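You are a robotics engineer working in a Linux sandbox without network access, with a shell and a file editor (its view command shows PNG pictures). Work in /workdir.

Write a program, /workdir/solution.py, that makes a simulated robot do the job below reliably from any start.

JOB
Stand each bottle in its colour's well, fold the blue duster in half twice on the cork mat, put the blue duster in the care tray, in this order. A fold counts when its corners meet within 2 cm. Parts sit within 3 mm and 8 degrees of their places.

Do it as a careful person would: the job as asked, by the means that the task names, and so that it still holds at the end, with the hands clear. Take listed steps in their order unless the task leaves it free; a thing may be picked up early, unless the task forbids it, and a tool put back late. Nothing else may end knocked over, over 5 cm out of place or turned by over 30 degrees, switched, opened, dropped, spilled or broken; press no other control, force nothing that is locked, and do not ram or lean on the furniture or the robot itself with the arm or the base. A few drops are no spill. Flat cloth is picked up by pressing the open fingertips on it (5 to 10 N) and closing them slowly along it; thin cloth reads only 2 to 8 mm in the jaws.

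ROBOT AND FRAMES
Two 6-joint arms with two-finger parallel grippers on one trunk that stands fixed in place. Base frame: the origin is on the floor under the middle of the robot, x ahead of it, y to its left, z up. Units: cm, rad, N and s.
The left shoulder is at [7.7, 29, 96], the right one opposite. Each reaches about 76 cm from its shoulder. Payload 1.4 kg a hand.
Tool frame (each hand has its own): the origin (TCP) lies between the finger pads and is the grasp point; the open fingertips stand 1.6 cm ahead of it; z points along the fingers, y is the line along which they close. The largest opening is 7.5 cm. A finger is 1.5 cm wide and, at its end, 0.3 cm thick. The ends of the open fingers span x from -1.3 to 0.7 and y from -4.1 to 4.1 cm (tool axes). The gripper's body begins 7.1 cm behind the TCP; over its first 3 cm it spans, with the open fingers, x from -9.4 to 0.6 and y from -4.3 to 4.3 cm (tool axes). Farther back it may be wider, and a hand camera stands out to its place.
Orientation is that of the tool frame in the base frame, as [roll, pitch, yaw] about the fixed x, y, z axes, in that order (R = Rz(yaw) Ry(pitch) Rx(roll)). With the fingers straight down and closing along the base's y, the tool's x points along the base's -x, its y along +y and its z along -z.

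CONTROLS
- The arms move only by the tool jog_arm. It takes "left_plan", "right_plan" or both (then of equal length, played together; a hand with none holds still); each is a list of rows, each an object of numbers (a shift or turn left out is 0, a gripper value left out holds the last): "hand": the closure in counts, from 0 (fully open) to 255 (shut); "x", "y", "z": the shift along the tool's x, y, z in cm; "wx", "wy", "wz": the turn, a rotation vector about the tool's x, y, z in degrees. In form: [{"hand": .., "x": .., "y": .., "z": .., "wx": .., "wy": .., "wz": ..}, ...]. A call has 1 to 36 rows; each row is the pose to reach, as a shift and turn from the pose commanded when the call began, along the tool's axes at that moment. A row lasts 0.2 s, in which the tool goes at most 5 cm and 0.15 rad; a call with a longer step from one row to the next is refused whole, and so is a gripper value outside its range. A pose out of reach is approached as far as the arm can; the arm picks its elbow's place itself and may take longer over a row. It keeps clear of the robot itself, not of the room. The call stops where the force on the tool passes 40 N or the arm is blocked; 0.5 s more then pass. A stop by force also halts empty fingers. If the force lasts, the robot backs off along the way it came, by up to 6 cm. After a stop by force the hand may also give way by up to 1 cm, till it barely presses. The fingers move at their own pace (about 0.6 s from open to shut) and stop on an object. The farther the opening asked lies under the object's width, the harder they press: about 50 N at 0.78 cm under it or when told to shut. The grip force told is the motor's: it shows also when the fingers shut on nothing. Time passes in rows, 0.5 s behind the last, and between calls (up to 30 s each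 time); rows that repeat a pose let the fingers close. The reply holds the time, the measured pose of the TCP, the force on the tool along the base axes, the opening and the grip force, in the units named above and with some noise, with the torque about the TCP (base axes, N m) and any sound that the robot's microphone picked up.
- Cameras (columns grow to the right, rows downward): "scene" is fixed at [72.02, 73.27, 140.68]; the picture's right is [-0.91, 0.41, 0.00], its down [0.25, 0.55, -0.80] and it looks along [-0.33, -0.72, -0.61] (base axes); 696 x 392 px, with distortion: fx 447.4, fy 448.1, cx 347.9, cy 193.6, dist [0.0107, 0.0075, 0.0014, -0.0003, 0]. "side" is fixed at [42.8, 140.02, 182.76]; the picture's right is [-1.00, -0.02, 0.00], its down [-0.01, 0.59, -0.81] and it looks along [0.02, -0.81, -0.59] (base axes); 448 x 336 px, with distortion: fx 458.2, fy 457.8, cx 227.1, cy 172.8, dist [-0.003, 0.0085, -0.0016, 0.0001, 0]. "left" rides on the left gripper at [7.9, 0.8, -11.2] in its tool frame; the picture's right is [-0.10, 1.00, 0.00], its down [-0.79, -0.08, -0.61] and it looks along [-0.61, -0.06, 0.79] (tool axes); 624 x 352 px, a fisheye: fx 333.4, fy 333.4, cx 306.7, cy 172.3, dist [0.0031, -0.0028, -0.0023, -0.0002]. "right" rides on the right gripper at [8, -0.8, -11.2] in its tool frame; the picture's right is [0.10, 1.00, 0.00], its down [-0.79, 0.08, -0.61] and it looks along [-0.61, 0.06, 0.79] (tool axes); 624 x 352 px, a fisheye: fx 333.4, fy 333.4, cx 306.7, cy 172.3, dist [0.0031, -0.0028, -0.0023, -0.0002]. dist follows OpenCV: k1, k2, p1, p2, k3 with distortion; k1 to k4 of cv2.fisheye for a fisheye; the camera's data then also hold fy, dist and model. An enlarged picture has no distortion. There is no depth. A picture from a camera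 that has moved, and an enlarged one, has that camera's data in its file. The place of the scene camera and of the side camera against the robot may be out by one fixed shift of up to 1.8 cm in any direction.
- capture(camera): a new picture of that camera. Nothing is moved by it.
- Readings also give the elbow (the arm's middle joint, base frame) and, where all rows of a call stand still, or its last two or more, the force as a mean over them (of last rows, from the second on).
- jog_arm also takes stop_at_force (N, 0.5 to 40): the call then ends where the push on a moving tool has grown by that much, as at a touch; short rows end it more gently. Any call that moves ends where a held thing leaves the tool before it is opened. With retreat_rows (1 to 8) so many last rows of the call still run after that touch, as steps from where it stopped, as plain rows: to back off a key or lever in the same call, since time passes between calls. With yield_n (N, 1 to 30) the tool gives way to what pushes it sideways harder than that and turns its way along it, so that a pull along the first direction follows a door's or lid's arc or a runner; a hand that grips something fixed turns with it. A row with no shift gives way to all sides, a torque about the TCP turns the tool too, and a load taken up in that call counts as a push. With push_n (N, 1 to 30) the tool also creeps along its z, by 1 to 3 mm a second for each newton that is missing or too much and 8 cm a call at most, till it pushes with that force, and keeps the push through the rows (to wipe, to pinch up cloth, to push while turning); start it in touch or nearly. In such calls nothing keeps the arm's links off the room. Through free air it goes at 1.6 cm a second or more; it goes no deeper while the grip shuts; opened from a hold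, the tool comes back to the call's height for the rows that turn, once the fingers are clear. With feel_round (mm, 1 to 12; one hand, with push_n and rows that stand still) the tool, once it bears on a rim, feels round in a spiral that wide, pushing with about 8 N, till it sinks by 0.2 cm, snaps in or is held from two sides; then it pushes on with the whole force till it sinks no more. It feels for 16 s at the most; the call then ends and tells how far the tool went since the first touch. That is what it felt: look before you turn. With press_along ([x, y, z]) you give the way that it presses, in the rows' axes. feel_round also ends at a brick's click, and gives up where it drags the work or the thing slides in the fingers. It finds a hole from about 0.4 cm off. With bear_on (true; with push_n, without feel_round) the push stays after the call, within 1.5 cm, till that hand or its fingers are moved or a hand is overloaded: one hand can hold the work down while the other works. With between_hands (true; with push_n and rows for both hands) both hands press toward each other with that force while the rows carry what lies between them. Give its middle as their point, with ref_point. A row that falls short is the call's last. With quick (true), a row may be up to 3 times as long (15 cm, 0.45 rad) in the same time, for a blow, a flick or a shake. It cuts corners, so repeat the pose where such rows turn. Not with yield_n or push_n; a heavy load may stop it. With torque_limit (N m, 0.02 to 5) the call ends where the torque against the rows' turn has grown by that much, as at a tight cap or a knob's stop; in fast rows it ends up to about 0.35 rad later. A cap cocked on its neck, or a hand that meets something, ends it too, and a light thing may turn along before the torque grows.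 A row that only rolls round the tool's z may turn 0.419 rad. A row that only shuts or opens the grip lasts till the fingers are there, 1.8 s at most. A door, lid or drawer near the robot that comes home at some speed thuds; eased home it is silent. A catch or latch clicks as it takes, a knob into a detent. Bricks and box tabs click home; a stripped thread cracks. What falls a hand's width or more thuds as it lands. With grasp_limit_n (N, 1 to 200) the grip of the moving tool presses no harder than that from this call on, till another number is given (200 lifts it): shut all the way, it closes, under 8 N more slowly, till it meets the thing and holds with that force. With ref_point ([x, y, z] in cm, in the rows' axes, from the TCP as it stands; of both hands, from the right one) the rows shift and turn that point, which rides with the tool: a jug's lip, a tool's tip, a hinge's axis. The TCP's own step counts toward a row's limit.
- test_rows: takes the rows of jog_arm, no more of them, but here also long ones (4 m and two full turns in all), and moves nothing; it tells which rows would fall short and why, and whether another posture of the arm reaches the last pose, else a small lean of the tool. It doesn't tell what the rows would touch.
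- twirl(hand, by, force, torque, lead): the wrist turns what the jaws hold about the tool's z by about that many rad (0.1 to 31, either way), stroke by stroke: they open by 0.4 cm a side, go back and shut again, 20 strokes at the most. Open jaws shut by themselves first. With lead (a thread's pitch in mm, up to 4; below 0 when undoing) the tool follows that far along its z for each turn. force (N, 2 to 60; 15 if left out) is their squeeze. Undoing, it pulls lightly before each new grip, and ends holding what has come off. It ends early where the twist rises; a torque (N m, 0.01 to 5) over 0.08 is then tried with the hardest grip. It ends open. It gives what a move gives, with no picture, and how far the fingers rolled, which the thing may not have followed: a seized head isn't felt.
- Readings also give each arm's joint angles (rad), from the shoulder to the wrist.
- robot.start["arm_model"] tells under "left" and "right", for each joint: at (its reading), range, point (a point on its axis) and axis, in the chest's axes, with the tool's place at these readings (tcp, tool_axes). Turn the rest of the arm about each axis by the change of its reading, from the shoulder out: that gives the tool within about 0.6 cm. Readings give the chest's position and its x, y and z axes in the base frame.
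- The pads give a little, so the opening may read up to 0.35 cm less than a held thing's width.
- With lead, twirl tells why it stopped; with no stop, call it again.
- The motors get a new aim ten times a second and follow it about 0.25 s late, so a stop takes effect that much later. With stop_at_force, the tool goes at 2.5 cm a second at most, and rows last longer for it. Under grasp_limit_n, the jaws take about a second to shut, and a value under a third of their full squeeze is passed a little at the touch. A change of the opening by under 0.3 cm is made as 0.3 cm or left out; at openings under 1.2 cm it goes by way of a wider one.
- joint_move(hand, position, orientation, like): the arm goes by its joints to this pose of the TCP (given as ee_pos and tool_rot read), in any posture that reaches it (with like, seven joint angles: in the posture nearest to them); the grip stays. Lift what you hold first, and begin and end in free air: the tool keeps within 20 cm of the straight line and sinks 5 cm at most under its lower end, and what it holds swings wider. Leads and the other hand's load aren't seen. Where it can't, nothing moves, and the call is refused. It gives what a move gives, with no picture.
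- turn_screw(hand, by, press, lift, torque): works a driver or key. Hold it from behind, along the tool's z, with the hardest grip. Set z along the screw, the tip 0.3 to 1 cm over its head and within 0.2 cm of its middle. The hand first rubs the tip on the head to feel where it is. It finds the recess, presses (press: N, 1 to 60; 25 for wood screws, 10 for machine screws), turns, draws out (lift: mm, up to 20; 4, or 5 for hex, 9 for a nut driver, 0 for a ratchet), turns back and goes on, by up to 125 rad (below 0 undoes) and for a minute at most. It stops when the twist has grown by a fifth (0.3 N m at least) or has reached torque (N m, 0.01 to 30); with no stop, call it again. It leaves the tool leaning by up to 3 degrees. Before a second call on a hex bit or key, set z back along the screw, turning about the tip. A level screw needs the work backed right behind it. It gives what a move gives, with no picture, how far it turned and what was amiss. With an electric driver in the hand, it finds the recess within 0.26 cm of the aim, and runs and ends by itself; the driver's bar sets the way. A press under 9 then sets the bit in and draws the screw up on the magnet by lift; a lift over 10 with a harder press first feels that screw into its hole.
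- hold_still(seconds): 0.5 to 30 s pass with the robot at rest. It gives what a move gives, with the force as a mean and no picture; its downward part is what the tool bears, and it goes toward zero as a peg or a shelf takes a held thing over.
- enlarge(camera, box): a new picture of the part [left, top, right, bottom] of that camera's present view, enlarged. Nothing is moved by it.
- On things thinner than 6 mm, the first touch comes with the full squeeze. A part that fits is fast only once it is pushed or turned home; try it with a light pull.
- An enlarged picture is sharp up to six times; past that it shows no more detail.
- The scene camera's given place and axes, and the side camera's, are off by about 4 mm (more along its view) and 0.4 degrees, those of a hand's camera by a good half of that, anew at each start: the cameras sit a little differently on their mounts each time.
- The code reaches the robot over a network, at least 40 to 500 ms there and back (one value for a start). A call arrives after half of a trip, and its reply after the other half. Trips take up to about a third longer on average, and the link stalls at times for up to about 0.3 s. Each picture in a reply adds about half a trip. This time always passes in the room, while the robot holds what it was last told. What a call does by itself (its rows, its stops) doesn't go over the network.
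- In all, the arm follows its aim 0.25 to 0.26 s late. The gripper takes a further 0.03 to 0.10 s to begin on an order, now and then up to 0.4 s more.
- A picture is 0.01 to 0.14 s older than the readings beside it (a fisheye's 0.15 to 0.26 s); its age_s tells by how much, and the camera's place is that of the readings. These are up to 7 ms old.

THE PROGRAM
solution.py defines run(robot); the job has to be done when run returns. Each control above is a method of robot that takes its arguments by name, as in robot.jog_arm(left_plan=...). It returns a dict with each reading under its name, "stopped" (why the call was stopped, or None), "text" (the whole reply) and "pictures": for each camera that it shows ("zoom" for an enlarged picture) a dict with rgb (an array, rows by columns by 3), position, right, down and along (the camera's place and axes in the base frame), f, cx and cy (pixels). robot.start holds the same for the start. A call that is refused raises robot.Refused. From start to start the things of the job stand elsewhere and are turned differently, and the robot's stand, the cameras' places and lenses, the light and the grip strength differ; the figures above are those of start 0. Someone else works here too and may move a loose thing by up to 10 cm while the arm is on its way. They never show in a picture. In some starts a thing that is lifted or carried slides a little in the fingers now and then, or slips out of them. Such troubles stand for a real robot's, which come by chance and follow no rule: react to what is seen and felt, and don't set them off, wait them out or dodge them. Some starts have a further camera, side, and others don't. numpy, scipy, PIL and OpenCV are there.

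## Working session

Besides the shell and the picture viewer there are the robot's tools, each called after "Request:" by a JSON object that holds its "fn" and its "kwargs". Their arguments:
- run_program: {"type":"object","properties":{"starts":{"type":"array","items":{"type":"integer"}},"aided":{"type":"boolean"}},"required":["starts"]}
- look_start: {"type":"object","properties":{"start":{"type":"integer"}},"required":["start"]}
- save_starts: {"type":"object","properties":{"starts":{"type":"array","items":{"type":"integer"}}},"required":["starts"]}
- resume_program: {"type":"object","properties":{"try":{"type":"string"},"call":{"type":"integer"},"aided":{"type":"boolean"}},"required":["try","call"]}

Start 0 reads:
t: 0.0
left_ee_pos: [30.91, 12.55, 96.08]
left_tool_rot: [-3.136, 0.002, -3.141]
left_contact_force: [0.4, -0.1, 0.2]
left_ft_torque: [-0.01, 0.01, -0.01]
left_gripper_width: 7.5
left_grasp_force: 0.0
left_joint angles: [0.536, 0.262, 0.0, 1.604, 1.272, 1.567, 0.534]
left_elbow: [13.61, 25.52, 121.49]
right_ee_pos: [25.81, -8.92, 100.15]
right_tool_rot: [-3.14, 0.0, -3.14]
right_contact_force: [-0.1, -0.8, 0.1]
right_ft_torque: [-0.03, 0.01, 0.01]
right_gripper_width: 7.5
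right_grasp_force: 0.1
right_joint angles: [0.717, 0.19, 0.0, 1.531, 1.421, 1.573, 0.716]
right_elbow: [11.3, -25.39, 121.89]
chest position: [0.01, 0.0, 96.01]
chest axes: [[1.0, 0.0, 0.0], [0.0, 1.0, 0.0], [0.0, 0.0, 1.0]]
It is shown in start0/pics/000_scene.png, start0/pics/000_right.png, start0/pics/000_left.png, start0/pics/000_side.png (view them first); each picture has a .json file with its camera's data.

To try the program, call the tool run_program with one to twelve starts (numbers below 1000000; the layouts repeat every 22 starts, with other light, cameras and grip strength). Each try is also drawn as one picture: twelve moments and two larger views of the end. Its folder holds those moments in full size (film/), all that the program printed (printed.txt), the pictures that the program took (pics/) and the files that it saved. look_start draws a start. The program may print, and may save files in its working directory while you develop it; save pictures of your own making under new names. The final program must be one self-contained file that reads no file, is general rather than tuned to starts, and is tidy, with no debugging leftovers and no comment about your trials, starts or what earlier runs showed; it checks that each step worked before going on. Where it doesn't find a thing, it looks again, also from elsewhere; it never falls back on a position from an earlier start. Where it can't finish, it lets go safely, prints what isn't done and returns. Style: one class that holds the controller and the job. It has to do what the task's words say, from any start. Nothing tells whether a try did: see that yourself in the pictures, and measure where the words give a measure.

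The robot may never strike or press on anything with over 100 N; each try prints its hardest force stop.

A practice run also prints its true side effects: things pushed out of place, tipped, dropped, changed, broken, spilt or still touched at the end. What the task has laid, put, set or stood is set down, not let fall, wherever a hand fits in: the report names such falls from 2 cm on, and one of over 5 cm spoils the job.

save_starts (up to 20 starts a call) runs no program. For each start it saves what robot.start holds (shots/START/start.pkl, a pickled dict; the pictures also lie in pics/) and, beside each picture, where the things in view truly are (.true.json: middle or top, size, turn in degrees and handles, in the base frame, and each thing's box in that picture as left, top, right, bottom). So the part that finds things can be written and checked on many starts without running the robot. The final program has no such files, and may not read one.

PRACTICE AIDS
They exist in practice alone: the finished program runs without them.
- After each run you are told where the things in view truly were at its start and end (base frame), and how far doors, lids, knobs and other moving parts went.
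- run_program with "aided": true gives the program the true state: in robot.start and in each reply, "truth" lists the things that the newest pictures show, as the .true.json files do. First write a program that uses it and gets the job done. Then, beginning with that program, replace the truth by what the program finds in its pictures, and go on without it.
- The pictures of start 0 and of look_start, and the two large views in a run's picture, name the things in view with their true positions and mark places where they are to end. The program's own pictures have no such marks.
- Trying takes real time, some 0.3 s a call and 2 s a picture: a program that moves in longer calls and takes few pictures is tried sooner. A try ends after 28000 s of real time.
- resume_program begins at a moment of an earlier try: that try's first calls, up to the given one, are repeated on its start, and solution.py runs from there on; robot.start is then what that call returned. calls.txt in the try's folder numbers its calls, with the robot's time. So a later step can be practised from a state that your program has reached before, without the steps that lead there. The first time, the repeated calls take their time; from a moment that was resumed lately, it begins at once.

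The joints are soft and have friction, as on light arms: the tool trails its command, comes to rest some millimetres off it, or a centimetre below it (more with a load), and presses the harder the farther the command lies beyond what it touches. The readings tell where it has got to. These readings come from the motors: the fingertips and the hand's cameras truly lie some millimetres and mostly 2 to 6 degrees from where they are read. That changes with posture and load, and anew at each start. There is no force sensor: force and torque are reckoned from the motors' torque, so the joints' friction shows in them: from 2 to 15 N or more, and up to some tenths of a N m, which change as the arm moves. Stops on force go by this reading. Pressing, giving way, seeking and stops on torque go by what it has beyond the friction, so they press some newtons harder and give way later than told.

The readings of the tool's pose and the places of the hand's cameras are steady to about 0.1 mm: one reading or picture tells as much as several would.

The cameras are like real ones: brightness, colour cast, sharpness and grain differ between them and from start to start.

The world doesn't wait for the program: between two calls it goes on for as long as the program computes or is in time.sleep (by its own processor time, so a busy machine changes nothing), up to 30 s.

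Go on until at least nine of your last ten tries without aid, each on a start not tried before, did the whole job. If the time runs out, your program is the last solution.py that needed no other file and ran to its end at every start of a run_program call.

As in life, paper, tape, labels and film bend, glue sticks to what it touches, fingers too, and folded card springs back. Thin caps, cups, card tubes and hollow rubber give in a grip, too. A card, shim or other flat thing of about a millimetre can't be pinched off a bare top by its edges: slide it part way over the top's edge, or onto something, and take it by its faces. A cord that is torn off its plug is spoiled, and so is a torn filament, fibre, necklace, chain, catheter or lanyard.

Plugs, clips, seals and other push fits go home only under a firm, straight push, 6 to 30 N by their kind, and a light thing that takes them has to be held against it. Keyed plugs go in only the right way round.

```bash
cd /workdir; ls -laR . | head -50; nproc; free -g; python3 -c "import cv2, scipy, numpy, sys; print(cv2.__version__, scipy.__version__, numpy.__version__, sys.version)"; pip list 2>/dev/null
```

```text
.:
total 16
drwxr-xr-x  4 agent agent 4096 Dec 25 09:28 .
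drwxr-xr-x 22 root  root  4096 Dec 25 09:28 ..
drwxr-xr-x  2 agent agent 4096 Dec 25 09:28 pics
drwxr-xr-x  3 agent agent 4096 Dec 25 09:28 start0

./pics:
total 8
drwxr-xr-x 2 agent agent 4096 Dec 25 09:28 .
drwxr-xr-x 4 agent agent 4096 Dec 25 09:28 ..

./start0:
total 12
drwxr-xr-x 3 agent agent 4096 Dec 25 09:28 .
drwxr-xr-x 4 agent agent 4096 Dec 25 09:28 ..
drwxr-xr-x 2 agent agent 4096 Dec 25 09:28 pics

./start0/pics:
total 1216
drwxr-xr-x 2 agent agent   4096 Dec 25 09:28 .
drwxr-xr-x 3 agent agent   4096 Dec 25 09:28 ..
-rw-r--r-- 1 agent agent    275 Jan  1  1970 000_left.json
-rw-r--r-- 1 agent agent 333967 Jan  1  1970 000_left.png
-rw-r--r-- 1 agent agent    274 Jan  1  1970 000_right.json
-rw-r--r-- 1 agent agent 323886 Jan  1  1970 000_right.png
-rw-r--r-- 1 agent agent    273 Jan  1  1970 000_scene.json
-rw-r--r-- 1 agent agent 332636 Jan  1  1970 000_scene.png
-rw-r--r-- 1 agent agent    273 Jan  1  1970 000_side.json
-rw-r--r-- 1 agent agent 217390 Jan  1  1970 000_side.png
2
               total        used        free      shared  buff/cache   available
Mem:               3           0           3           0           0           3
Swap:              0           0           0
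4.12.0 1.16.1 2.3.5 3.13.15 (main, Aug  5 2026, 12:25:43) [GCC 15.3.0]
```

View /workdir/start0/pics/000_scene.png

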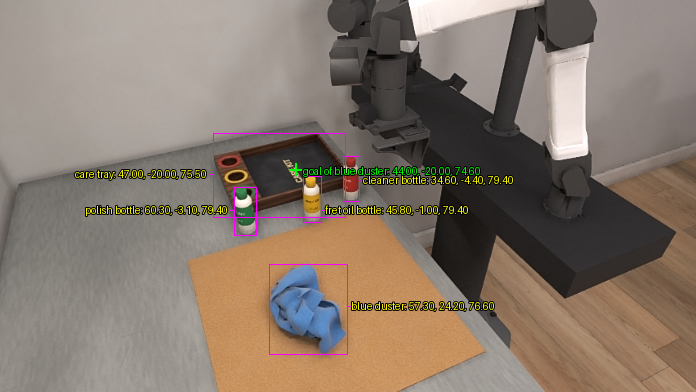

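View /workdir/start0/pics/000_right.png

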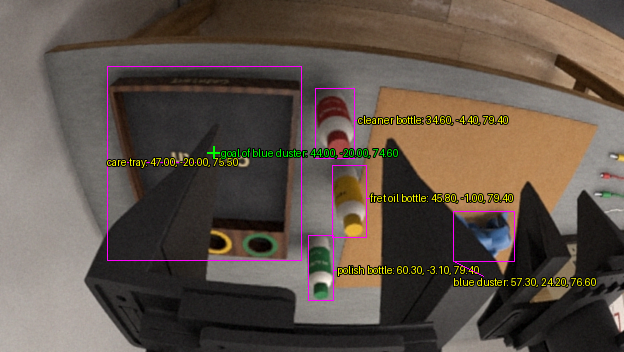

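View /workdir/start0/pics/000_left.png

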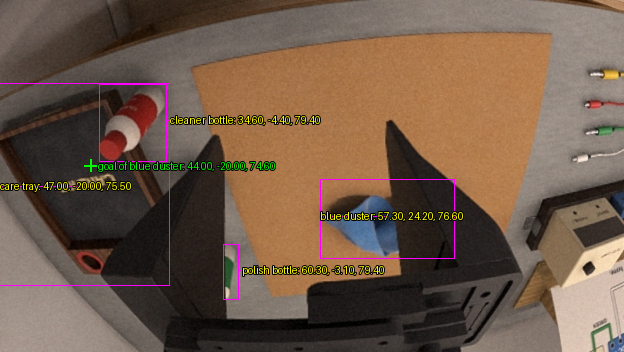

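View /workdir/start0/pics/000_side.png

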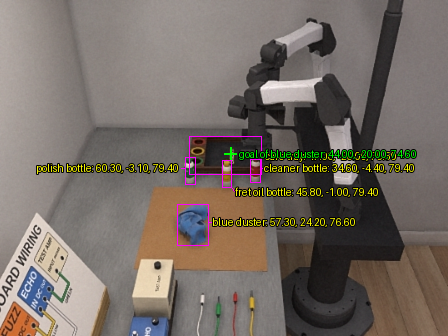

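Request:
{"fn": "save_starts", "kwargs": {"starts": [0,1,2,3,4,5,6,7,8,9,10,11,12,13,14,15,16,17,18,19]}}

```text
shots/0: start.pkl, pics/000_scene.true.json, pics/000_right.true.json, pics/000_left.true.json, pics/000_side.true.json
shots/1: start.pkl, pics/000_scene.true.json, pics/000_right.true.json, pics/000_left.true.json, pics/000_side.true.json
shots/2: start.pkl, pics/000_scene.true.json, pics/000_right.true.json, pics/000_left.true.json, pics/000_side.true.json
shots/3: start.pkl, pics/000_scene.true.json, pics/000_right.true.json, pics/000_left.true.json, pics/000_side.true.json
shots/4: start.pkl, pics/000_scene.true.json, pics/000_right.true.json, pics/000_left.true.json, pics/000_side.true.json
shots/5: start.pkl, pics/000_scene.true.json, pics/000_right.true.json, pics/000_left.true.json, pics/000_side.true.json
shots/6: start.pkl, pics/000_scene.true.json, pics/000_right.true.json, pics/000_left.true.json, pics/000_side.true.json
shots/7: start.pkl, pics/000_scene.true.json, pics/000_right.true.json, pics/000_left.true.json, pics/000_side.true.json
shots/8: start.pkl, pics/000_scene.true.json, pics/000_right.true.json, pics/000_left.true.json, pics/000_side.true.json
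shots/9: start.pkl, pics/000_scene.true.json, pics/000_right.true.json, pics/000_left.true.json, pics/000_side.true.json
shots/10: start.pkl, pics/000_scene.true.json, pics/000_right.true.json, pics/000_left.true.json, pics/000_side.true.json
shots/11: start.pkl, pics/000_scene.true.json, pics/000_right.true.json, pics/000_left.true.json, pics/000_side.true.json
shots/12: start.pkl, pics/000_scene.true.json, pics/000_right.true.json, pics/000_left.true.json, pics/000_side.true.json
shots/13: start.pkl, pics/000_scene.true.json, pics/000_right.true.json, pics/000_left.true.json, pics/000_side.true.json
shots/14: start.pkl, pics/000_scene.true.json, pics/000_right.true.json, pics/000_left.true.json, pics/000_side.true.json
shots/15: start.pkl, pics/000_scene.true.json, pics/000_right.true.json, pics/000_left.true.json, pics/000_side.true.json
shots/16: start.pkl, pics/000_scene.true.json, pics/000_right.true.json, pics/000_left.true.json, pics/000_side.true.json
shots/17: start.pkl, pics/000_scene.true.json, pics/000_right.true.json, pics/000_left.true.json, pics/000_side.true.json
shots/18: start.pkl, pics/000_scene.true.json, pics/000_right.true.json, pics/000_left.true.json, pics/000_side.true.json
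shots/19: start.pkl, pics/000_scene.true.json, pics/000_right.true.json, pics/000_left.true.json, pics/000_side.true.json
```

```bash
cd /workdir; cat start0/pics/*.json; ls shots shots/0 shots/0/pics; cat shots/0/pics/*scene*.true.json
```

```text
{"position": [22.89, 13.32, 107.32], "right": [0.0993, 0.995, -0.0034], "down": [0.7858, -0.0764, 0.6138], "along": [0.6105, -0.0636, -0.7895], "f": 333.4, "cx": 306.7, "cy": 172.3, "fy": 333.4, "dist": [0.0031, -0.0028, -0.0023, -0.0002], "model": "fisheye", "age_s": 0.173}{"position": [17.96, -9.7, 111.27], "right": [-0.0979, 0.9952, -0.0002], "down": [0.7861, 0.0775, 0.6131], "along": [0.6102, 0.0599, -0.7899], "f": 333.4, "cx": 306.7, "cy": 172.3, "fy": 333.4, "dist": [0.0031, -0.0028, -0.0023, -0.0002], "model": "fisheye", "age_s": 0.186}{"position": [72.02, 73.27, 140.68], "right": [-0.9106, 0.4133, 0.0], "down": [0.2505, 0.5518, -0.7955], "along": [-0.3288, -0.7243, -0.606], "f": 447.4, "cx": 347.9, "cy": 193.6, "fy": 448.1, "dist": [0.0107, 0.0075, 0.0014, -0.0003, 0], "model": "radial", "age_s": 0.033}{"position": [42.8, 140.02, 182.76], "right": [-0.9998, -0.0199, 0.0], "down": [-0.0118, 0.5929, -0.8052], "along": [0.016, -0.8051, -0.593], "f": 458.2, "cx": 227.1, "cy": 172.8, "fy": 457.8, "dist": [-0.003, 0.0085, -0.0016, 0.0001, 0], "model": "radial", "age_s": 0.053}shots:
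0
1
10
11
12
13
14
15
16
17
18
19
2
3
4
5
6
7
8
9

shots/0:
pics
start.pkl

shots/0/pics:
000_left.json
000_left.png
000_left.true.json
000_right.json
000_right.png
000_right.true.json
000_scene.json
000_scene.png
000_scene.true.json
000_side.json
000_side.png
000_side.true.json
{"time_s": 0.0, "things": [{"name": "polish bottle", "centre": [60.3, -3.1, 79.4], "size": [3.5, 3.5, 10.8], "yaw": 21.0, "tilt": 0, "foot_top_z": [74.0, 84.8], "box": [234, 187, 256, 235]}, {"name": "fret oil bottle", "centre": [45.8, -1.0, 79.4], "size": [3.5, 3.5, 10.8], "yaw": -101.0, "tilt": 0, "foot_top_z": [74.0, 84.8], "box": [303, 176, 321, 222]}, {"name": "cleaner bottle", "centre": [34.6, -4.4, 79.4], "size": [3.5, 3.5, 10.8], "yaw": -170.0, "tilt": 0, "foot_top_z": [74.0, 84.8], "box": [343, 156, 359, 201]}, {"name": "blue duster", "centre": [57.3, 24.2, 76.6], "corners": [[51.8, 30.9, 74.4], [55.2, 12.4, 74.4], [59.8, 15.6, 74.4], [56.9, 33.0, 74.7]], "top_z": 80.7, "own_corners": [[60.4, 27.3, 74.4], [51.8, 30.9, 74.4], [59.2, 29.1, 75.8], [55.2, 12.4, 74.4]], "lies_open": 0.18, "box": [269, 264, 347, 354]}, {"name": "cork mat", "top": [53.0, 22.5, 74.3], "size": [41.6, 41.6], "yaw": -90.0}, {"name": "care tray", "top": [44.0, -20.0, 74.6], "size": [22.0, 22.0], "yaw": -90.0}, {"name": "care tray", "centre": [47.0, -20.0, 75.5], "size": [23.6, 29.6, 3.0], "yaw": -90.0, "tilt": 0, "foot_top_z": [74.0, 77.0], "box": [213, 133, 345, 217]}]}
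```

Request:
{"fn": "save_starts", "kwargs": {"starts": [20,21,22,23,24,25,26,27,28,29,30,31,32,33,34,35,36,37,38,39]}}

```text
shots/20: start.pkl, pics/000_scene.true.json, pics/000_right.true.json, pics/000_left.true.json, pics/000_side.true.json
shots/21: start.pkl, pics/000_scene.true.json, pics/000_right.true.json, pics/000_left.true.json, pics/000_side.true.json
shots/22: start.pkl, pics/000_scene.true.json, pics/000_right.true.json, pics/000_left.true.json, pics/000_side.true.json
shots/23: start.pkl, pics/000_scene.true.json, pics/000_right.true.json, pics/000_left.true.json, pics/000_side.true.json
shots/24: start.pkl, pics/000_scene.true.json, pics/000_right.true.json, pics/000_left.true.json, pics/000_side.true.json
shots/25: start.pkl, pics/000_scene.true.json, pics/000_right.true.json, pics/000_left.true.json, pics/000_side.true.json
shots/26: start.pkl, pics/000_scene.true.json, pics/000_right.true.json, pics/000_left.true.json, pics/000_side.true.json
shots/27: start.pkl, pics/000_scene.true.json, pics/000_right.true.json, pics/000_left.true.json, pics/000_side.true.json
shots/28: start.pkl, pics/000_scene.true.json, pics/000_right.true.json, pics/000_left.true.json, pics/000_side.true.json
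shots/29: start.pkl, pics/000_scene.true.json, pics/000_right.true.json, pics/000_left.true.json, pics/000_side.true.json
shots/30: start.pkl, pics/000_scene.true.json, pics/000_right.true.json, pics/000_left.true.json, pics/000_side.true.json
shots/31: start.pkl, pics/000_scene.true.json, pics/000_right.true.json, pics/000_left.true.json, pics/000_side.true.json
shots/32: start.pkl, pics/000_scene.true.json, pics/000_right.true.json, pics/000_left.true.json, pics/000_side.true.json
shots/33: start.pkl, pics/000_scene.true.json, pics/000_right.true.json, pics/000_left.true.json, pics/000_side.true.json
shots/34: start.pkl, pics/000_scene.true.json, pics/000_right.true.json, pics/000_left.true.json, pics/000_side.true.json
shots/35: start.pkl, pics/000_scene.true.json, pics/000_right.true.json, pics/000_left.true.json, pics/000_side.true.json
shots/36: start.pkl, pics/000_scene.true.json, pics/000_right.true.json, pics/000_left.true.json, pics/000_side.true.json
shots/37: start.pkl, pics/000_scene.true.json, pics/000_right.true.json, pics/000_left.true.json, pics/000_side.true.json
shots/38: start.pkl, pics/000_scene.true.json, pics/000_right.true.json, pics/000_left.true.json, pics/000_side.true.json
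shots/39: start.pkl, pics/000_scene.true.json, pics/000_right.true.json, pics/000_left.true.json, pics/000_side.true.json
```

```bash
cd /workdir; cat > /tmp/a.py <<'E'
import pickle, json, numpy as np, cv2
d=pickle.load(open('shots/0/start.pkl','rb'))
for k,v in d.items():
    if k=='pictures':
        for c,p in v.items(): print(c,{a:(b if a!='rgb' else b.shape) for a,b in p.items()})
    else: print(k,v)
import os
ims=[]
for s in range(20):
    d=pickle.load(open(f'shots/{s}/start.pkl','rb'))
    t=json.load(open(f'shots/{s}/pics/000_scene.true.json'))
    print(s, list(d['pictures']), d['pictures']['scene']['position'], d['pictures']['scene']['rgb'].shape, d['chest position'] if 'chest position' in d else '')
    for th in t['things']:
        print('   ',{k:v for k,v in th.items() if k not in('box','corners')})
    ims.append(cv2.resize(d['pictures']['scene']['rgb'][:,:,::-1],(696,392)))
for k in range(0,20,6):
    a=ims[k:k+6]
    while len(a)<6:a.append(a[0]*0)
    cv2.imwrite(f'/tmp/m{k}.png',np.vstack([np.hstack(a[i:i+2]) for i in (0,2,4)]))
E
python3 /tmp/a.py | cut -c1-1800 | head -150
```

```text
stopped None
text t: 0.0
left_ee_pos: [30.91, 12.55, 96.08]
left_tool_rot: [-3.136, 0.002, -3.141]
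left_contact_force: [0.4, -0.1, 0.2]
left_ft_torque: [-0.01, 0.01, -0.01]
left_gripper_width: 7.5
left_grasp_force: 0.0
left_joint angles: [0.536, 0.262, 0.0, 1.604, 1.272, 1.567, 0.534]
left_elbow: [13.61, 25.52, 121.49]
right_ee_pos: [25.81, -8.92, 100.15]
right_tool_rot: [-3.14, 0.0, -3.14]
right_contact_force: [-0.1, -0.8, 0.1]
right_ft_torque: [-0.03, 0.01, 0.01]
right_gripper_width: 7.5
right_grasp_force: 0.1
right_joint angles: [0.717, 0.19, 0.0, 1.531, 1.421, 1.573, 0.716]
right_elbow: [11.3, -25.39, 121.89]
chest position: [0.01, 0.0, 96.01]
chest axes: [[1.0, 0.0, 0.0], [0.0, 1.0, 0.0], [0.0, 0.0, 1.0]]
t 0.0
left_ee_pos [30.91, 12.55, 96.08]
left_tool_rot [-3.136, 0.002, -3.141]
left_contact_force [0.4, -0.1, 0.2]
left_ft_torque [-0.01, 0.01, -0.01]
left_gripper_width 7.5
left_grasp_force 0.0
left_joint angles [0.536, 0.262, 0.0, 1.604, 1.272, 1.567, 0.534]
left_elbow [13.61, 25.52, 121.49]
right_ee_pos [25.81, -8.92, 100.15]
right_tool_rot [-3.14, 0.0, -3.14]
right_contact_force [-0.1, -0.8, 0.1]
right_ft_torque [-0.03, 0.01, 0.01]
right_gripper_width 7.5
right_grasp_force 0.1
right_joint angles [0.717, 0.19, 0.0, 1.531, 1.421, 1.573, 0.716]
right_elbow [11.3, -25.39, 121.89]
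chest position [0.01, 0.0, 96.01]
chest axes [[1.0, 0.0, 0.0], [0.0, 1.0, 0.0], [0.0, 0.0, 1.0]]
scene {'position': array([ 72.02,  73.27, 140.68]), 'right': array([-0.9106,  0.4133,  0.    ]), 'down': array([ 0.2505,  0.5518, -0.7955]), 'along': array([-0.3288, -0.7243, -0.606 ]), 'f': 447.4, 'cx': 347.9, 'cy': 193.6, 'fy': 448.1, 'dist': array([ 0.0107,  0.0075,  0.0014, -0.0003,  0.    ]), 'model': 'radial', 'age_s': 0.033, 'rgb': (392, 696, 3)}
right {'position': array([ 17.96,  -9.7 , 111.27]), 'right': array([-9.790e-02,  9.952e-01, -2.000e-04]), 'down': array([0.7861, 0.0775, 0.6131]), 'along': array([ 0.6102,  0.0599, -0.7899]), 'f': 333.4, 'cx': 306.7, 'cy': 172.3, 'fy': 333.4, 'dist': array([ 0.0031, -0.0028, -0.0023, -0.0002]), 'model': 'fisheye', 'age_s': 0.186, 'rgb': (352, 624, 3)}
left {'position': array([ 22.89,  13.32, 107.32]), 'right': array([ 0.0993,  0.995 , -0.0034]), 'down': array([ 0.7858, -0.0764,  0.6138]), 'along': array([ 0.6105, -0.0636, -0.7895]), 'f': 333.4, 'cx': 306.7, 'cy': 172.3, 'fy': 333.4, 'dist': array([ 0.0031, -0.0028, -0.0023, -0.0002]), 'model': 'fisheye', 'age_s': 0.173, 'rgb': (352, 624, 3)}
side {'position': array([ 42.8 , 140.02, 182.76]), 'right': array([-0.9998, -0.0199,  0.    ]), 'down': array([-0.0118,  0.5929, -0.8052]), 'along': array([ 0.016 , -0.8051, -0.593 ]), 'f': 458.2, 'cx': 227.1, 'cy': 172.8, 'fy': 457.8, 'dist': array([-0.003 ,  0.0085, -0.0016,  0.0001,  0.    ]), 'model': 'radial', 'age_s': 0.053, 'rgb': (336, 448, 3)}
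arm_model {'left': {'at': [0.53564, 0.26162, 0.0, 1.60378, 1.27269, 1.56713, 0.53477], 'range': [[-2.58309, 3.01942], [-1.53589, 2.05949], [0.0, 0.0], [0.03491, 3.05433], [-1.53589, 1.53589], [0.03491, 3.10669], [-2.05949, 2.05949]], 'point': [[6.0, 30.0, -4.09], [7.72, 28.98, 0.0], [7.72, 28.98, 0.0], [13.59, 25.49, 25.5], [35.25, 12.64, 24.13], [38.67, 10.61, 16.74], [35.28, 12.61, 13.2]], 'axis': [[0.0, 0.0, -1.0], [0.5104, 0.86, 0.0], [0.0, 0.0, 0.0], [0.5104, 0.86, 0.0], [0.5104, 0.86, 0.0], [0.86, -0.5104, 0.0035], [-0.0011, 0.005, 1.0]], 'slides': [False, False, False, False, False, False, False], 'tcp': [30.89, 12.55, 0.09], 'tool_axes': [[-1.0, 0.0008, -0.0011], [0.0008, 1.0, -0.005], [0.0011, -0.005, -1.0]]}, 'right': {'at': [0.71733, 0.19094, 0.0, 1.52996, 1.4214, 1.57219, 0.71558], 'range': [[-2.58309, 3.01942], [-1.53589, 2.05949], [0.0, 0.0], [0.03491, 3.05433], [-1.53589, 1.53589], [0.03491, 3.10669], [-2.05949, 2.05949]], 'point': [[6.0, -30.0, -4.09], [7.51, -28.68, 0.0], [7.51, -28.68, 0.0], [11.28, -25.39, 25.92], [30.21, -8.88, 28.19], [33.19, -6.28, 20.78], [30.21, -8.89, 17.26]], 'axis': [[0.0, 0.0, 1.0], [-0.6573, 0.7536, 0.0], [0.0, 0.0, 0.0], [-0.6573, 0.7536, 0.0], [-0.6573, 0.7536, 0.0], [-0.7536, -0.6573, 0.0007], [0.0004, -0.0014, -1.0]], 'slides': [False, False, False, False, False, False, False], 'tcp': [25.82, -8.91, 4.16], 'tool_axes': [[-1.0, -0.0018, -0.0004], [-0.0018, 1.0, -0.0014], [0.0004, -0.0014, -1.0]]}}
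0 ['scene', 'right', 'left', 'side'] [ 72.02  73.27 140.68] (392, 696, 3) [0.01, 0.0, 96.01]
    {'name': 'polish bottle', 'centre': [60.3, -3.1, 79.4], 'size': [3.5, 3.5, 10.8], 'yaw': 21.0, 'tilt': 0, 'foot_top_z': [74.0, 84.8]}
    {'name': 'fret oil bottle', 'centre': [45.8, -1.0, 79.4], 'size': [3.5, 3.5, 10.8], 'yaw': -101.0, 'tilt': 0, 'foot_top_z': [74.0, 84.8]}
    {'name': 'cleaner bottle', 'centre': [34.6, -4.4, 79.4], 'size': [3.5, 3.5, 10.8], 'yaw': -170.0, 'tilt': 0, 'foot_top_z': [74.0, 84.8]}
    {'name': 'blue duster', 'centre': [57.3, 24.2, 76.6], 'top_z': 80.7, 'own_corners': [[60.4, 27.3, 74.4], [51.8, 30.9, 74.4], [59.2, 29.1, 75.8], [55.2, 12.4, 74.4]], 'lies_open': 0.18}
    {'name': 'cork mat', 'top': [53.0, 22.5, 74.3], 'size': [41.6, 41.6], 'yaw': -90.0}
    {'name': 'care tray', 'top': [44.0, -20.0, 74.6], 'size': [22.0, 22.0], 'yaw': -90.0}
    {'name': 'care tray', 'centre': [47.0, -20.0, 75.5], 'size': [23.6, 29.6, 3.0], 'yaw': -90.0, 'tilt': 0, 'foot_top_z': [74.0, 77.0]}
1 ['scene', 'right', 'left', 'side'] [ 44.29  96.9  166.06] (392, 696, 3) [0.01, 0.01, 95.98]
    {'name': 'polish bottle', 'centre': [36.6, -9.1, 79.4], 'size': [3.5, 3.5, 10.8], 'yaw': -17.0, 'tilt': 0, 'foot_top_z': [74.0, 84.8]}
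    {'name': 'fret oil bottle', 'centre': [50.4, -6.0, 79.4], 'size': [3.5, 3.5, 10.8], 'yaw': 73.0, 'tilt': 0, 'foot_top_z': [74.0, 84.8]}
    {'name': 'cleaner bottle', 'centre': [56.0, -9.0, 79.4], 'size': [3.5, 3.5, 10.8], 'yaw': -85.0, 'tilt': 0, 'foot_top_z': [74.0, 84.8]}
    {'name': 'blue duster', 'centre': [54.5, 13.8, 76.4], 'top_z': 79.6, 'own_corners': [[59.6, 14.2, 74.4], [54.1, 20.9, 74.5], [54.9, 22.1, 79.4], [47.4, 2.8, 74.4]], 'lies_open': 0.25}
    {'name': 'cork mat', 'top': [53.0, 17.5, 74.3], 'size': [41.6, 41.6], 'yaw': -90.0}
    {'name': 'care tray', 'top': [44.0, -25.0, 74.6], 'size': [22.0, 22.0], 'yaw': -90.0}
    {'name': 'care tray', 'centre': [47.0, -25.0, 75.5], 'size': [23.6, 29.6, 3.0], 'yaw': -90.0, 'tilt': 0, 'foot_top_z': [74.0, 77.0]}
2 ['scene', 'right', 'left', 'side'] [ 88.89  37.03 158.47] (392, 696, 3) [-0.01, 0.01, 95.99]
    {'name': 'polish bottle', 'centre': [38.9, -4.5, 79.4], 'size': [3.5, 3.5, 10.8], 'yaw': -165.0, 'tilt': 0, 'foot_top_z': [74.0, 84.8]}
    {'name': 'fret oil bottle', 'centre': [68.2, -3.2, 79.4], 'size': [3.5, 3.5, 10.8], 'yaw': 66.0, 'tilt': 0, 'foot_top_z': [74.0, 84.8]}
    {'name': 'cleaner bottle', 'centre': [50.7, -3.7, 79.4], 'size': [3.5, 3.5, 10.8], 'yaw': -107.0, 'tilt': 0, 'foot_top_z': [74.0, 84.8]}
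    {'name': 'blue duster', 'centre': [51.1, 23.3, 76.3], 'top_z': 79.8, 'own_corners': [[55.8, 24.5, 74.4], [50.4, 32.4, 74.4], [57.0, 26.4, 76.4], [45.1, 11.9, 74.4]], 'lies_open': 0.22}
    {'name': 'cork mat', 'top': [53.0, 22.5, 74.3], 'size': [41.6, 41.6], 'yaw': -90.0}
    {'name': 'care tray', 'top': [44.0, -20.0, 74.6], 'size': [22.0, 22.0], 'yaw': -90.0}
    {'name': 'care tray', 'centre': [47.0, -20.0, 75.5], 'size': [23.6, 29.6, 3.0], 'yaw': -90.0, 'tilt': 0, 'foot_top_z': [74.0, 77.0]}
    {'name': 'red plug', 'centre': [42.0, 54.2, 74.6], 'size': [1.1, 1.2, 4.4], 'yaw': 90.0, 'tilt': 90, 'foot_top_z': [74.0, 75.1]}
    {'name': 'yellow plug', 'centre': [37.2, 55.2, 74.6], 'size': [1.3, 1.4, 7.4], 'yaw': 90.0, 'tilt': 90, 'foot_top_z': [74.0, 75.3]}
3 ['scene', 'right', 'left', 'side'] [ 78.64 -29.22 160.89] (392, 696, 3) [0.0, 0.01, 95.99]
    {'name': 'polish bottle', 'centre': [26.8, -6.0, 79.4], 'size': [3.5, 3.5, 10.8], 'yaw': -110.0, 'tilt': 0, 'foot_top_z': [74.0, 84.8]}
    {'name': 'fret oil bottle', 'centre': [59.5, -8.3, 79.4], 'size': [3.5, 3.5, 10.8], 'yaw': 10.0, 'tilt': 0, 'foot_top_z': [74.0, 84.8]}
    {'name': 'cleaner bottle', 'centre': [36.2, -9.1, 79.4], 'size': [3.5, 3.5, 10.8], 'yaw': -19.0, 'tilt': 0, 'foot_top_z': [74.0, 84.8]}
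    {'name': 'blue duster', 'centre': [51.9, 11.7, 76.5], 'top_z': 81.4, 'own_corners': [[57.0, 14.3, 74.4], [50.8, 20.2, 74.4], [39.7, 10.8, 74.4], [49.4, -0.3, 74.5]], 'lies_open': 0.25}
    {'name': 'cork mat', 'top': [48.0, 17.5, 74.3], 'size': [41.6, 41.6], 'yaw': -90.0}
    {'name': 'care tray', 'top': [39.0, -25.0, 74.6], 'size': [22.0, 22.0], 'yaw': -90.0}
    {'name': 'care tray', 'centre': [42.0, -25.0, 75.5], 'size': [23.6, 29.6, 3.0], 'yaw': -90.0, 'tilt': 0, 'foot_top_z': [74.0, 77.0]}
    {'name': 'red plug', 'centre': [37.0, 49.2, 74.6], 'size': [1.1, 1.2, 4.4], 'yaw': 90.0, 'tilt': 90, 'foot_top_z': [74.0, 75.1]}
4 ['scene', 'right', 'left', 'side'] [ 86.46  58.67 147.62] (392, 696, 3) [0.01, 0.02, 96.0]
    {'name': 'polish bottle', 'centre': [37.4, -1.9, 79.4], 'size': [3.5, 3.5, 10.8], 'yaw': 148.0, 'tilt': 0, 'foot_top_z': [74.0, 84.8]}
    {'name': 'fret oil bottle', 'centre': [57.1, -3.9, 79.4], 'size': [3.5, 3.5, 10.8], 'yaw': -33.0, 'tilt': 0, 'foot_top_z': [74.0, 84.8]}
    {'name': 'cleaner bottle', 'centre': [44.4, -4.2, 79.4], 'size': [3.5, 3.5, 10.8], 'yaw': -89.0, 'tilt': 0, 'foot_top_z': [74.0, 84.8]}
    {'name': 'blue duster', 'centre': [61.3, 23.6, 76.3], 'top_z': 81.4, 'own_corners': [[66.2, 26.1, 74.7], [57.7, 30.4, 74.4], [67.0, 19.7, 77.0], [62.8, 12.9, 74.4]], 'lies_open': 0.22}
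    {'name': 'cork mat', 'top': [58.0, 22.5, 74.3], 'size': [41.6, 41.6], 'yaw': -90.0}
    {'name': 'care tray', 'top': [49.0, -20.0, 74.6], 'size': [22.0, 22.0], 'yaw': -90.0}
    {'name': 'care tray', 'centre': [52.0, -20.0, 75.5], 'size': [23.6, 29.6, 3.0], 'yaw': -90.0, 'tilt': 0, 'foot_top_z': [74.0, 77.0]}
    {'name': 'red plug', 'centre': [47.0, 54.2, 74.6], 'size': [1.1, 1.2, 4.4], 'yaw': 90.0, 'tilt': 90, 'foot_top_z': [74.0, 75.1]}
    {'name': 'yellow plug', 'centre': [42.2, 55.2, 74.6], 'size': [1.3, 1.4, 7.4], 'yaw': 90.0, 'tilt': 90, 'foot_top_z': [74.0, 75.3]}
5 ['scene', 'right', 'left', 'side'] [ 51.28  47.33 158.22] (392, 696, 3) [0.02, 0.01, 96.02]
    {'name': 'polish bottle', 'centre': [43.8, -18.8, 79.4], 'size': [3.5, 3.5, 10.8], 'yaw': 171.0, 'tilt': 0, 'foot_top_z': [74.0, 84.8]}
    {'name': 'fret oil bottle', 'centre': [65.6, -21.1, 79.4], 'size': [3.5, 3.5, 10.8], 'yaw': -22.0, 'tilt': 0, 'foot_top_z': [74.0, 84.8]}
    {'name': 'cleaner bottle', 'centre': [34.6, -19.6, 79.4], 'size': [3.5, 3.5, 10.8], 'yaw': -89.0, 'tilt': 0, 'foot_top_z': [74.0, 84.8]}
    {'name': 'blue duster', 'centre': [57.9, 6.8, 76.3], 'top_z': 79.5, 'own_corners': [[62.2, 9.3, 74.4], [54.8, 17.7, 75.1], [61.8, 12.3, 78.0], [55.3, -4.3, 74.6]], 'lies_open': 0.2}
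    {'name': 'cork mat', 'top': [53.0, 7.5, 74.3], 'size': [41.6, 41.6], 'yaw': -90.0}
    {'name': 'care tray', 'top': [44.0, -35.0, 74.6], 'size': [22.0, 22.0], 'yaw': -90.0}
    {'name': 'care tray', 'centre': [47.0, -35.0, 75.5], 'size': [23.6, 29.6, 3.0], 'yaw': -90.0, 'tilt': 0, 'foot_top_z': [74.0, 77.0]}
    {'name': 'red plug', 'centre': [42.0, 39.2, 74.6], 'size': [1.1, 1.2, 4.4], 'yaw': 90.0, 'tilt': 90, 'foot_top_z': [74.0, 75.1]}
    {'name': 'yellow plug', 'centre': [37.2, 40.2, 74.6], 'size': [1.3, 1.4, 7.4], 'yaw': 90.0, 'tilt': 90, 'foot_top_z': [74.0, 75.3]}
6 ['scene', 'right', 'left', 'side'] [ 83.3   34.04 157.7 ] (392, 696, 3) [0.02, 0.01, 95.99]
    {'name': 'polish bottle', 'centre': [38.0, -14.0, 79.4], 'size': [3.5, 3.5, 10.8], 'yaw': 101.0, 'tilt': 0, 'foot_top_z': [74.0, 84.8]}
    {'name': 'fret oil bottle', 'centre': [56.8, -13.3, 79.4], 'size': [3.5, 3.5, 10.8], 'yaw': 69.0, 'tilt': 0, 'foot_top_z': [74.0, 84.8]}
    {'name': 'cleaner bottle', 'centre': [31.1, -12.1, 79.4], 'size': [3.5, 3.5, 10.8], 'yaw': -44.0, 'tilt': 0, 'foot_top_z': [74.0, 84.8]}
    {'name': 'blue duster', 'centre': [42.4, 9.8, 76.3], 'top_z': 79.9, 'own_corners': [[46.7, 12.6, 74.4], [38.6, 17.5, 74.4], [48.0, 14.9, 77.4], [41.0, -2.4, 74.5]], 'lies_open': 0.21}
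    {'name': 'cork mat', 'top': [48.0, 12.5, 74.3], 'size': [41.6, 41.6], 'yaw': -90.0}
    {'name': 'care tray', 'top': [39.0, -30.0, 74.6], 'size': [22.0, 22.0], 'yaw': -90.0}
    {'name': 'care tray', 'centre': [42.0, -30.0, 75.5], 'size': [23.6, 29.6, 3.0], 'yaw': -90.0, 'tilt': 0, 'foot_top_z': [74.0, 77.0]}
7 ['scene', 'right', 'left', 'side'] [ 65.64  73.06 134.15] (392, 696, 3) [0.03, 0.0, 96.01]
    {'name': 'polish bottle', 'centre': [58.4, -8.8, 79.4], 'size': [3.5, 3.5, 10.8], 'yaw': 146.0, 'tilt': 0, 'foot_top_z': [74.0, 84.8]}
    {'name': 'fret oil bottle', 'centre': [48.4, -8.1, 79.4], 'size': [3.5, 3.5, 10.8], 'yaw': -87.0, 'tilt': 0, 'foot_top_z': [74.0, 84.8]}
    {'name': 'cleaner bottle', 'centre': [40.6, -8.2, 79.4], 'size': [3.5, 3.5, 10.8], 'yaw': 144.0, 'tilt': 0, 'foot_top_z': [74.0, 84.8]}
    {'name': 'blue duster', 'centre': [44.8, 15.0, 76.7], 'top_z': 80.7, 'own_corners': [[49.9, 16.2, 74.4], [46.0, 26.1, 75.4], [51.0, 19.2, 79.0], [37.0, 4.3, 74.4]], 'lies_open': 0.23}
    {'name': 'cork mat', 'top': [48.0, 17.5, 74.3], 'size': [41.6, 41.6], 'yaw': -90.0}
    {'name': 'care tray', 'top': [39.0, -25.0, 74.6], 'size': [22.0, 22.0], 'yaw': -90.0}
    {'name': 'care tray', 'centre': [42.0, -25.0, 75.5], 'size': [23.6, 29.6, 3.0], 'yaw': -90.0, 'tilt': 0, 'foot_top_z': [74.0, 77.0]}
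8 ['scene', 'right', 'left', 'side'] [ 60.26  61.55 145.27] (392, 696, 3) [0.0, 0.01, 96.0]
    {'name': 'polish bottle', 'centre': [38.1, -13.2, 79.4], 'size': [3.5, 3.5, 10.8], 'yaw': -179.0, 'tilt': 0, 'foot_top_z': [74.0, 84.8]}
    {'name': 'fret oil bottle', 'centre': [50.8, -12.9, 79.4], 'size': [3.5, 3.5, 10.8], 'yaw': -22.0, 'tilt': 0, 'foot_top_z': [74.0, 84.8]}
    {'name': 'cleaner bottle', 'centre': [30.2, -11.8, 79.4], 'size': [3.5, 3.5, 10.8], 'yaw': 33.0, 'tilt': 0, 'foot_top_z': [74.0, 84.8]}
    {'name': 'blue duster', 'centre': [52.9, 13.8, 75.9], 'top_z': 79.1, 'own_corners': [[55.2, 16.8, 74.4], [46.4, 18.3, 74.7], [55.9, 18.8, 75.4], [56.6, 1.1, 74.5]], 'lies_open': 0.22}
    {'name': 'cork mat', 'top': [53.0, 12.5, 74.3], 'size': [41.6, 41.6], 'yaw': -90.0}
    {'name': 'care tray', 'top': [44.0, -30.0, 74.6], 'size': [22.0, 22.0], 'yaw': -90.0}
    {'name': 'care tray', 'centre': [47.0, -30.0, 75.5], 'size': [23.6, 29.6, 3.0], 'yaw': -90.0, 'tilt': 0, 'foot_top_z': [74.0, 77.0]}
9 ['scene', 'right', 'left', 'side'] [ 87.79  59.49 141.18] (392, 696, 3) [0.0, 0.01, 96.0]
    {'name': 'polish bottle', 'centre': [47.5, -8.2, 79.4], 'size': [3.5, 3.5, 10.8], 'yaw': -12.0, 'tilt': 0, 'foot_top_z': [74.0, 84.8]}
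    {'name': 'fret oil bottle', 'centre': [54.3, -7.8, 79.4], 'size': [3.5, 3.5, 10.8], 'yaw': -166.0, 'tilt': 0, 'foot_top_z': [74.0, 84.8]}
    {'name': 'cleaner bottle', 'centre': [30.9, -8.2, 79.4], 'size': [3.5, 3.5, 10.8], 'yaw': -16.0, 'tilt': 0, 'foot_top_z': [74.0, 84.8]}
    {'name': 'blue duster', 'centre': [55.9, 14.8, 76.5], 'top_z': 80.8, 'own_corners': [[58.8, 17.9, 74.4], [50.9, 21.9, 74.8], [61.1, 16.2, 75.6], [56.1, 0.3, 74.5]], 'lies_open': 0.2}
    {'name': 'cork mat', 'top': [53.0, 17.5, 74.3], 'size': [41.6, 41.6], 'yaw': -90.0}
    {'name': 'care tray', 'top': [44.0, -25.0, 74.6], 'size': [22.0, 22.0], 'yaw': -90.0}
    {'name': 'care tray', 'centre': [47.0, -25.0, 75.5], 'size': [23.6, 29.6, 3.0], 'yaw': -90.0, 'tilt': 0, 'foot_top_z': [74.0, 77.0]}
10 ['scene', 'right', 'left', 'side'] [ 74.7   42.47 157.51] (392, 696, 3) [0.0, 0.01, 95.99]
    {'name': 'polish bottle', 'centre': [32.8, -7.0, 79.4], 'size': [3.5, 3.5, 10.8], 'yaw': 170.0, 'tilt': 0, 'foot_top_z': [74.0, 84.8]}
    {'name': 'fret oil bottle', 'centre': [39.6, -8.7, 79.4], 'size': [3.5, 3.5, 10.8], 'yaw': 59.0, 'tilt': 0, 'foot_top_z': [74.0, 84.8]}
    {'name': 'cleaner bottle', 'centre': [25.4, -8.4, 79.4], 'size': [3.5, 3.5, 10.8], 'yaw': 154.0, 'tilt': 0, 'foot_top_z': [74.0, 84.8]}
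    {'name': 'blue duster', 'centre': [47.6, 14.9, 76.4], 'top_z': 81.4, 'own_corners': [[50.7, 17.2, 74.4], [42.5, 23.2, 74.4], [51.4, 21.6, 76.2], [45.7, 3.2, 74.4]], 'lies_open': 0.2}
    {'name': 'cork mat', 'top': [43.0, 17.5, 74.3], 'size': [41.6, 41.6], 'yaw': -90.0}
    {'name': 'care tray', 'top': [34.0, -25.0, 74.6], 'size': [22.0, 22.0], 'yaw': -90.0}
    {'name': 'care tray', 'centre': [37.0, -25.0, 75.5], 'size': [23.6, 29.6, 3.0], 'yaw': -90.0, 'tilt': 0, 'foot_top_z': [74.0, 77.0]}
11 ['scene', 'right', 'left', 'side'] [ 57.83  60.38 147.48] (392, 696, 3) [0.01, -0.01, 95.98]
    {'name': 'polish bottle', 'centre': [67.3, -16.8, 79.4], 'size': [3.5, 3.5, 10.8], 'yaw': 1.0, 'tilt': 0, 'foot_top_z': [74.0, 84.8]}
    {'name': 'fret oil bottle', 'centre': [33.9, -12.4, 79.4], 'size': [3.5, 3.5, 10.8], 'yaw': -151.0, 'tilt': 0, 'foot_top_z': [74.0, 84.8]}
    {'name': 'cleaner bottle', 'centre': [40.3, -12.6, 79.4], 'size': [3.5, 3.5, 10.8], 'yaw': -101.0, 'tilt': 0, 'foot_top_z': [74.0, 84.8]}
    {'name': 'blue duster', 'centre': [54.0, 10.0, 76.6], 'top_z': 82.3, 'own_corners': [[58.5, 11.9, 74.4], [50.7, 18.8, 74.4], [58.8, 12.7, 80.2], [51.2, -2.8, 74.5]], 'lies_open': 0.22}
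    {'name': 'cork mat', 'top': [53.0, 12.5, 74.3], 'size': [41.6, 41.6], 'yaw': -90.0}
    {'name': 'care tray', 'top': [44.0, -30.0, 74.6], 'size': [22.0, 22.0], 'yaw': -90.0}
    {'name': 'care tray', 'centre': [47.0, -30.0, 75.5], 'size': [23.6, 29.6, 3.0], 'yaw': -90.0, 'tilt': 0, 'foot_top_z': [74.0, 77.0]}
12 ['scene', 'right', 'left', 'side'] [ 87.22  65.03 136.3 ] (392, 696, 3) [0.01, 0.01, 95.99]
    {'name': 'polish bottle', 'centre': [54.6, -2.7, 79.4], 'size': [3.5, 3.5, 10.8], 'yaw': -129.0, 'tilt': 0, 'foot_top_z': [74.0, 84.8]}
    {'name': 'fret oil bottle', 'centre': [47.8, -4.0, 79.4], 'size': [3.5, 3.5, 10.8], 'yaw': 174.0, 'tilt': 0, 'foot_top_z': [74.0, 84.8]}
```

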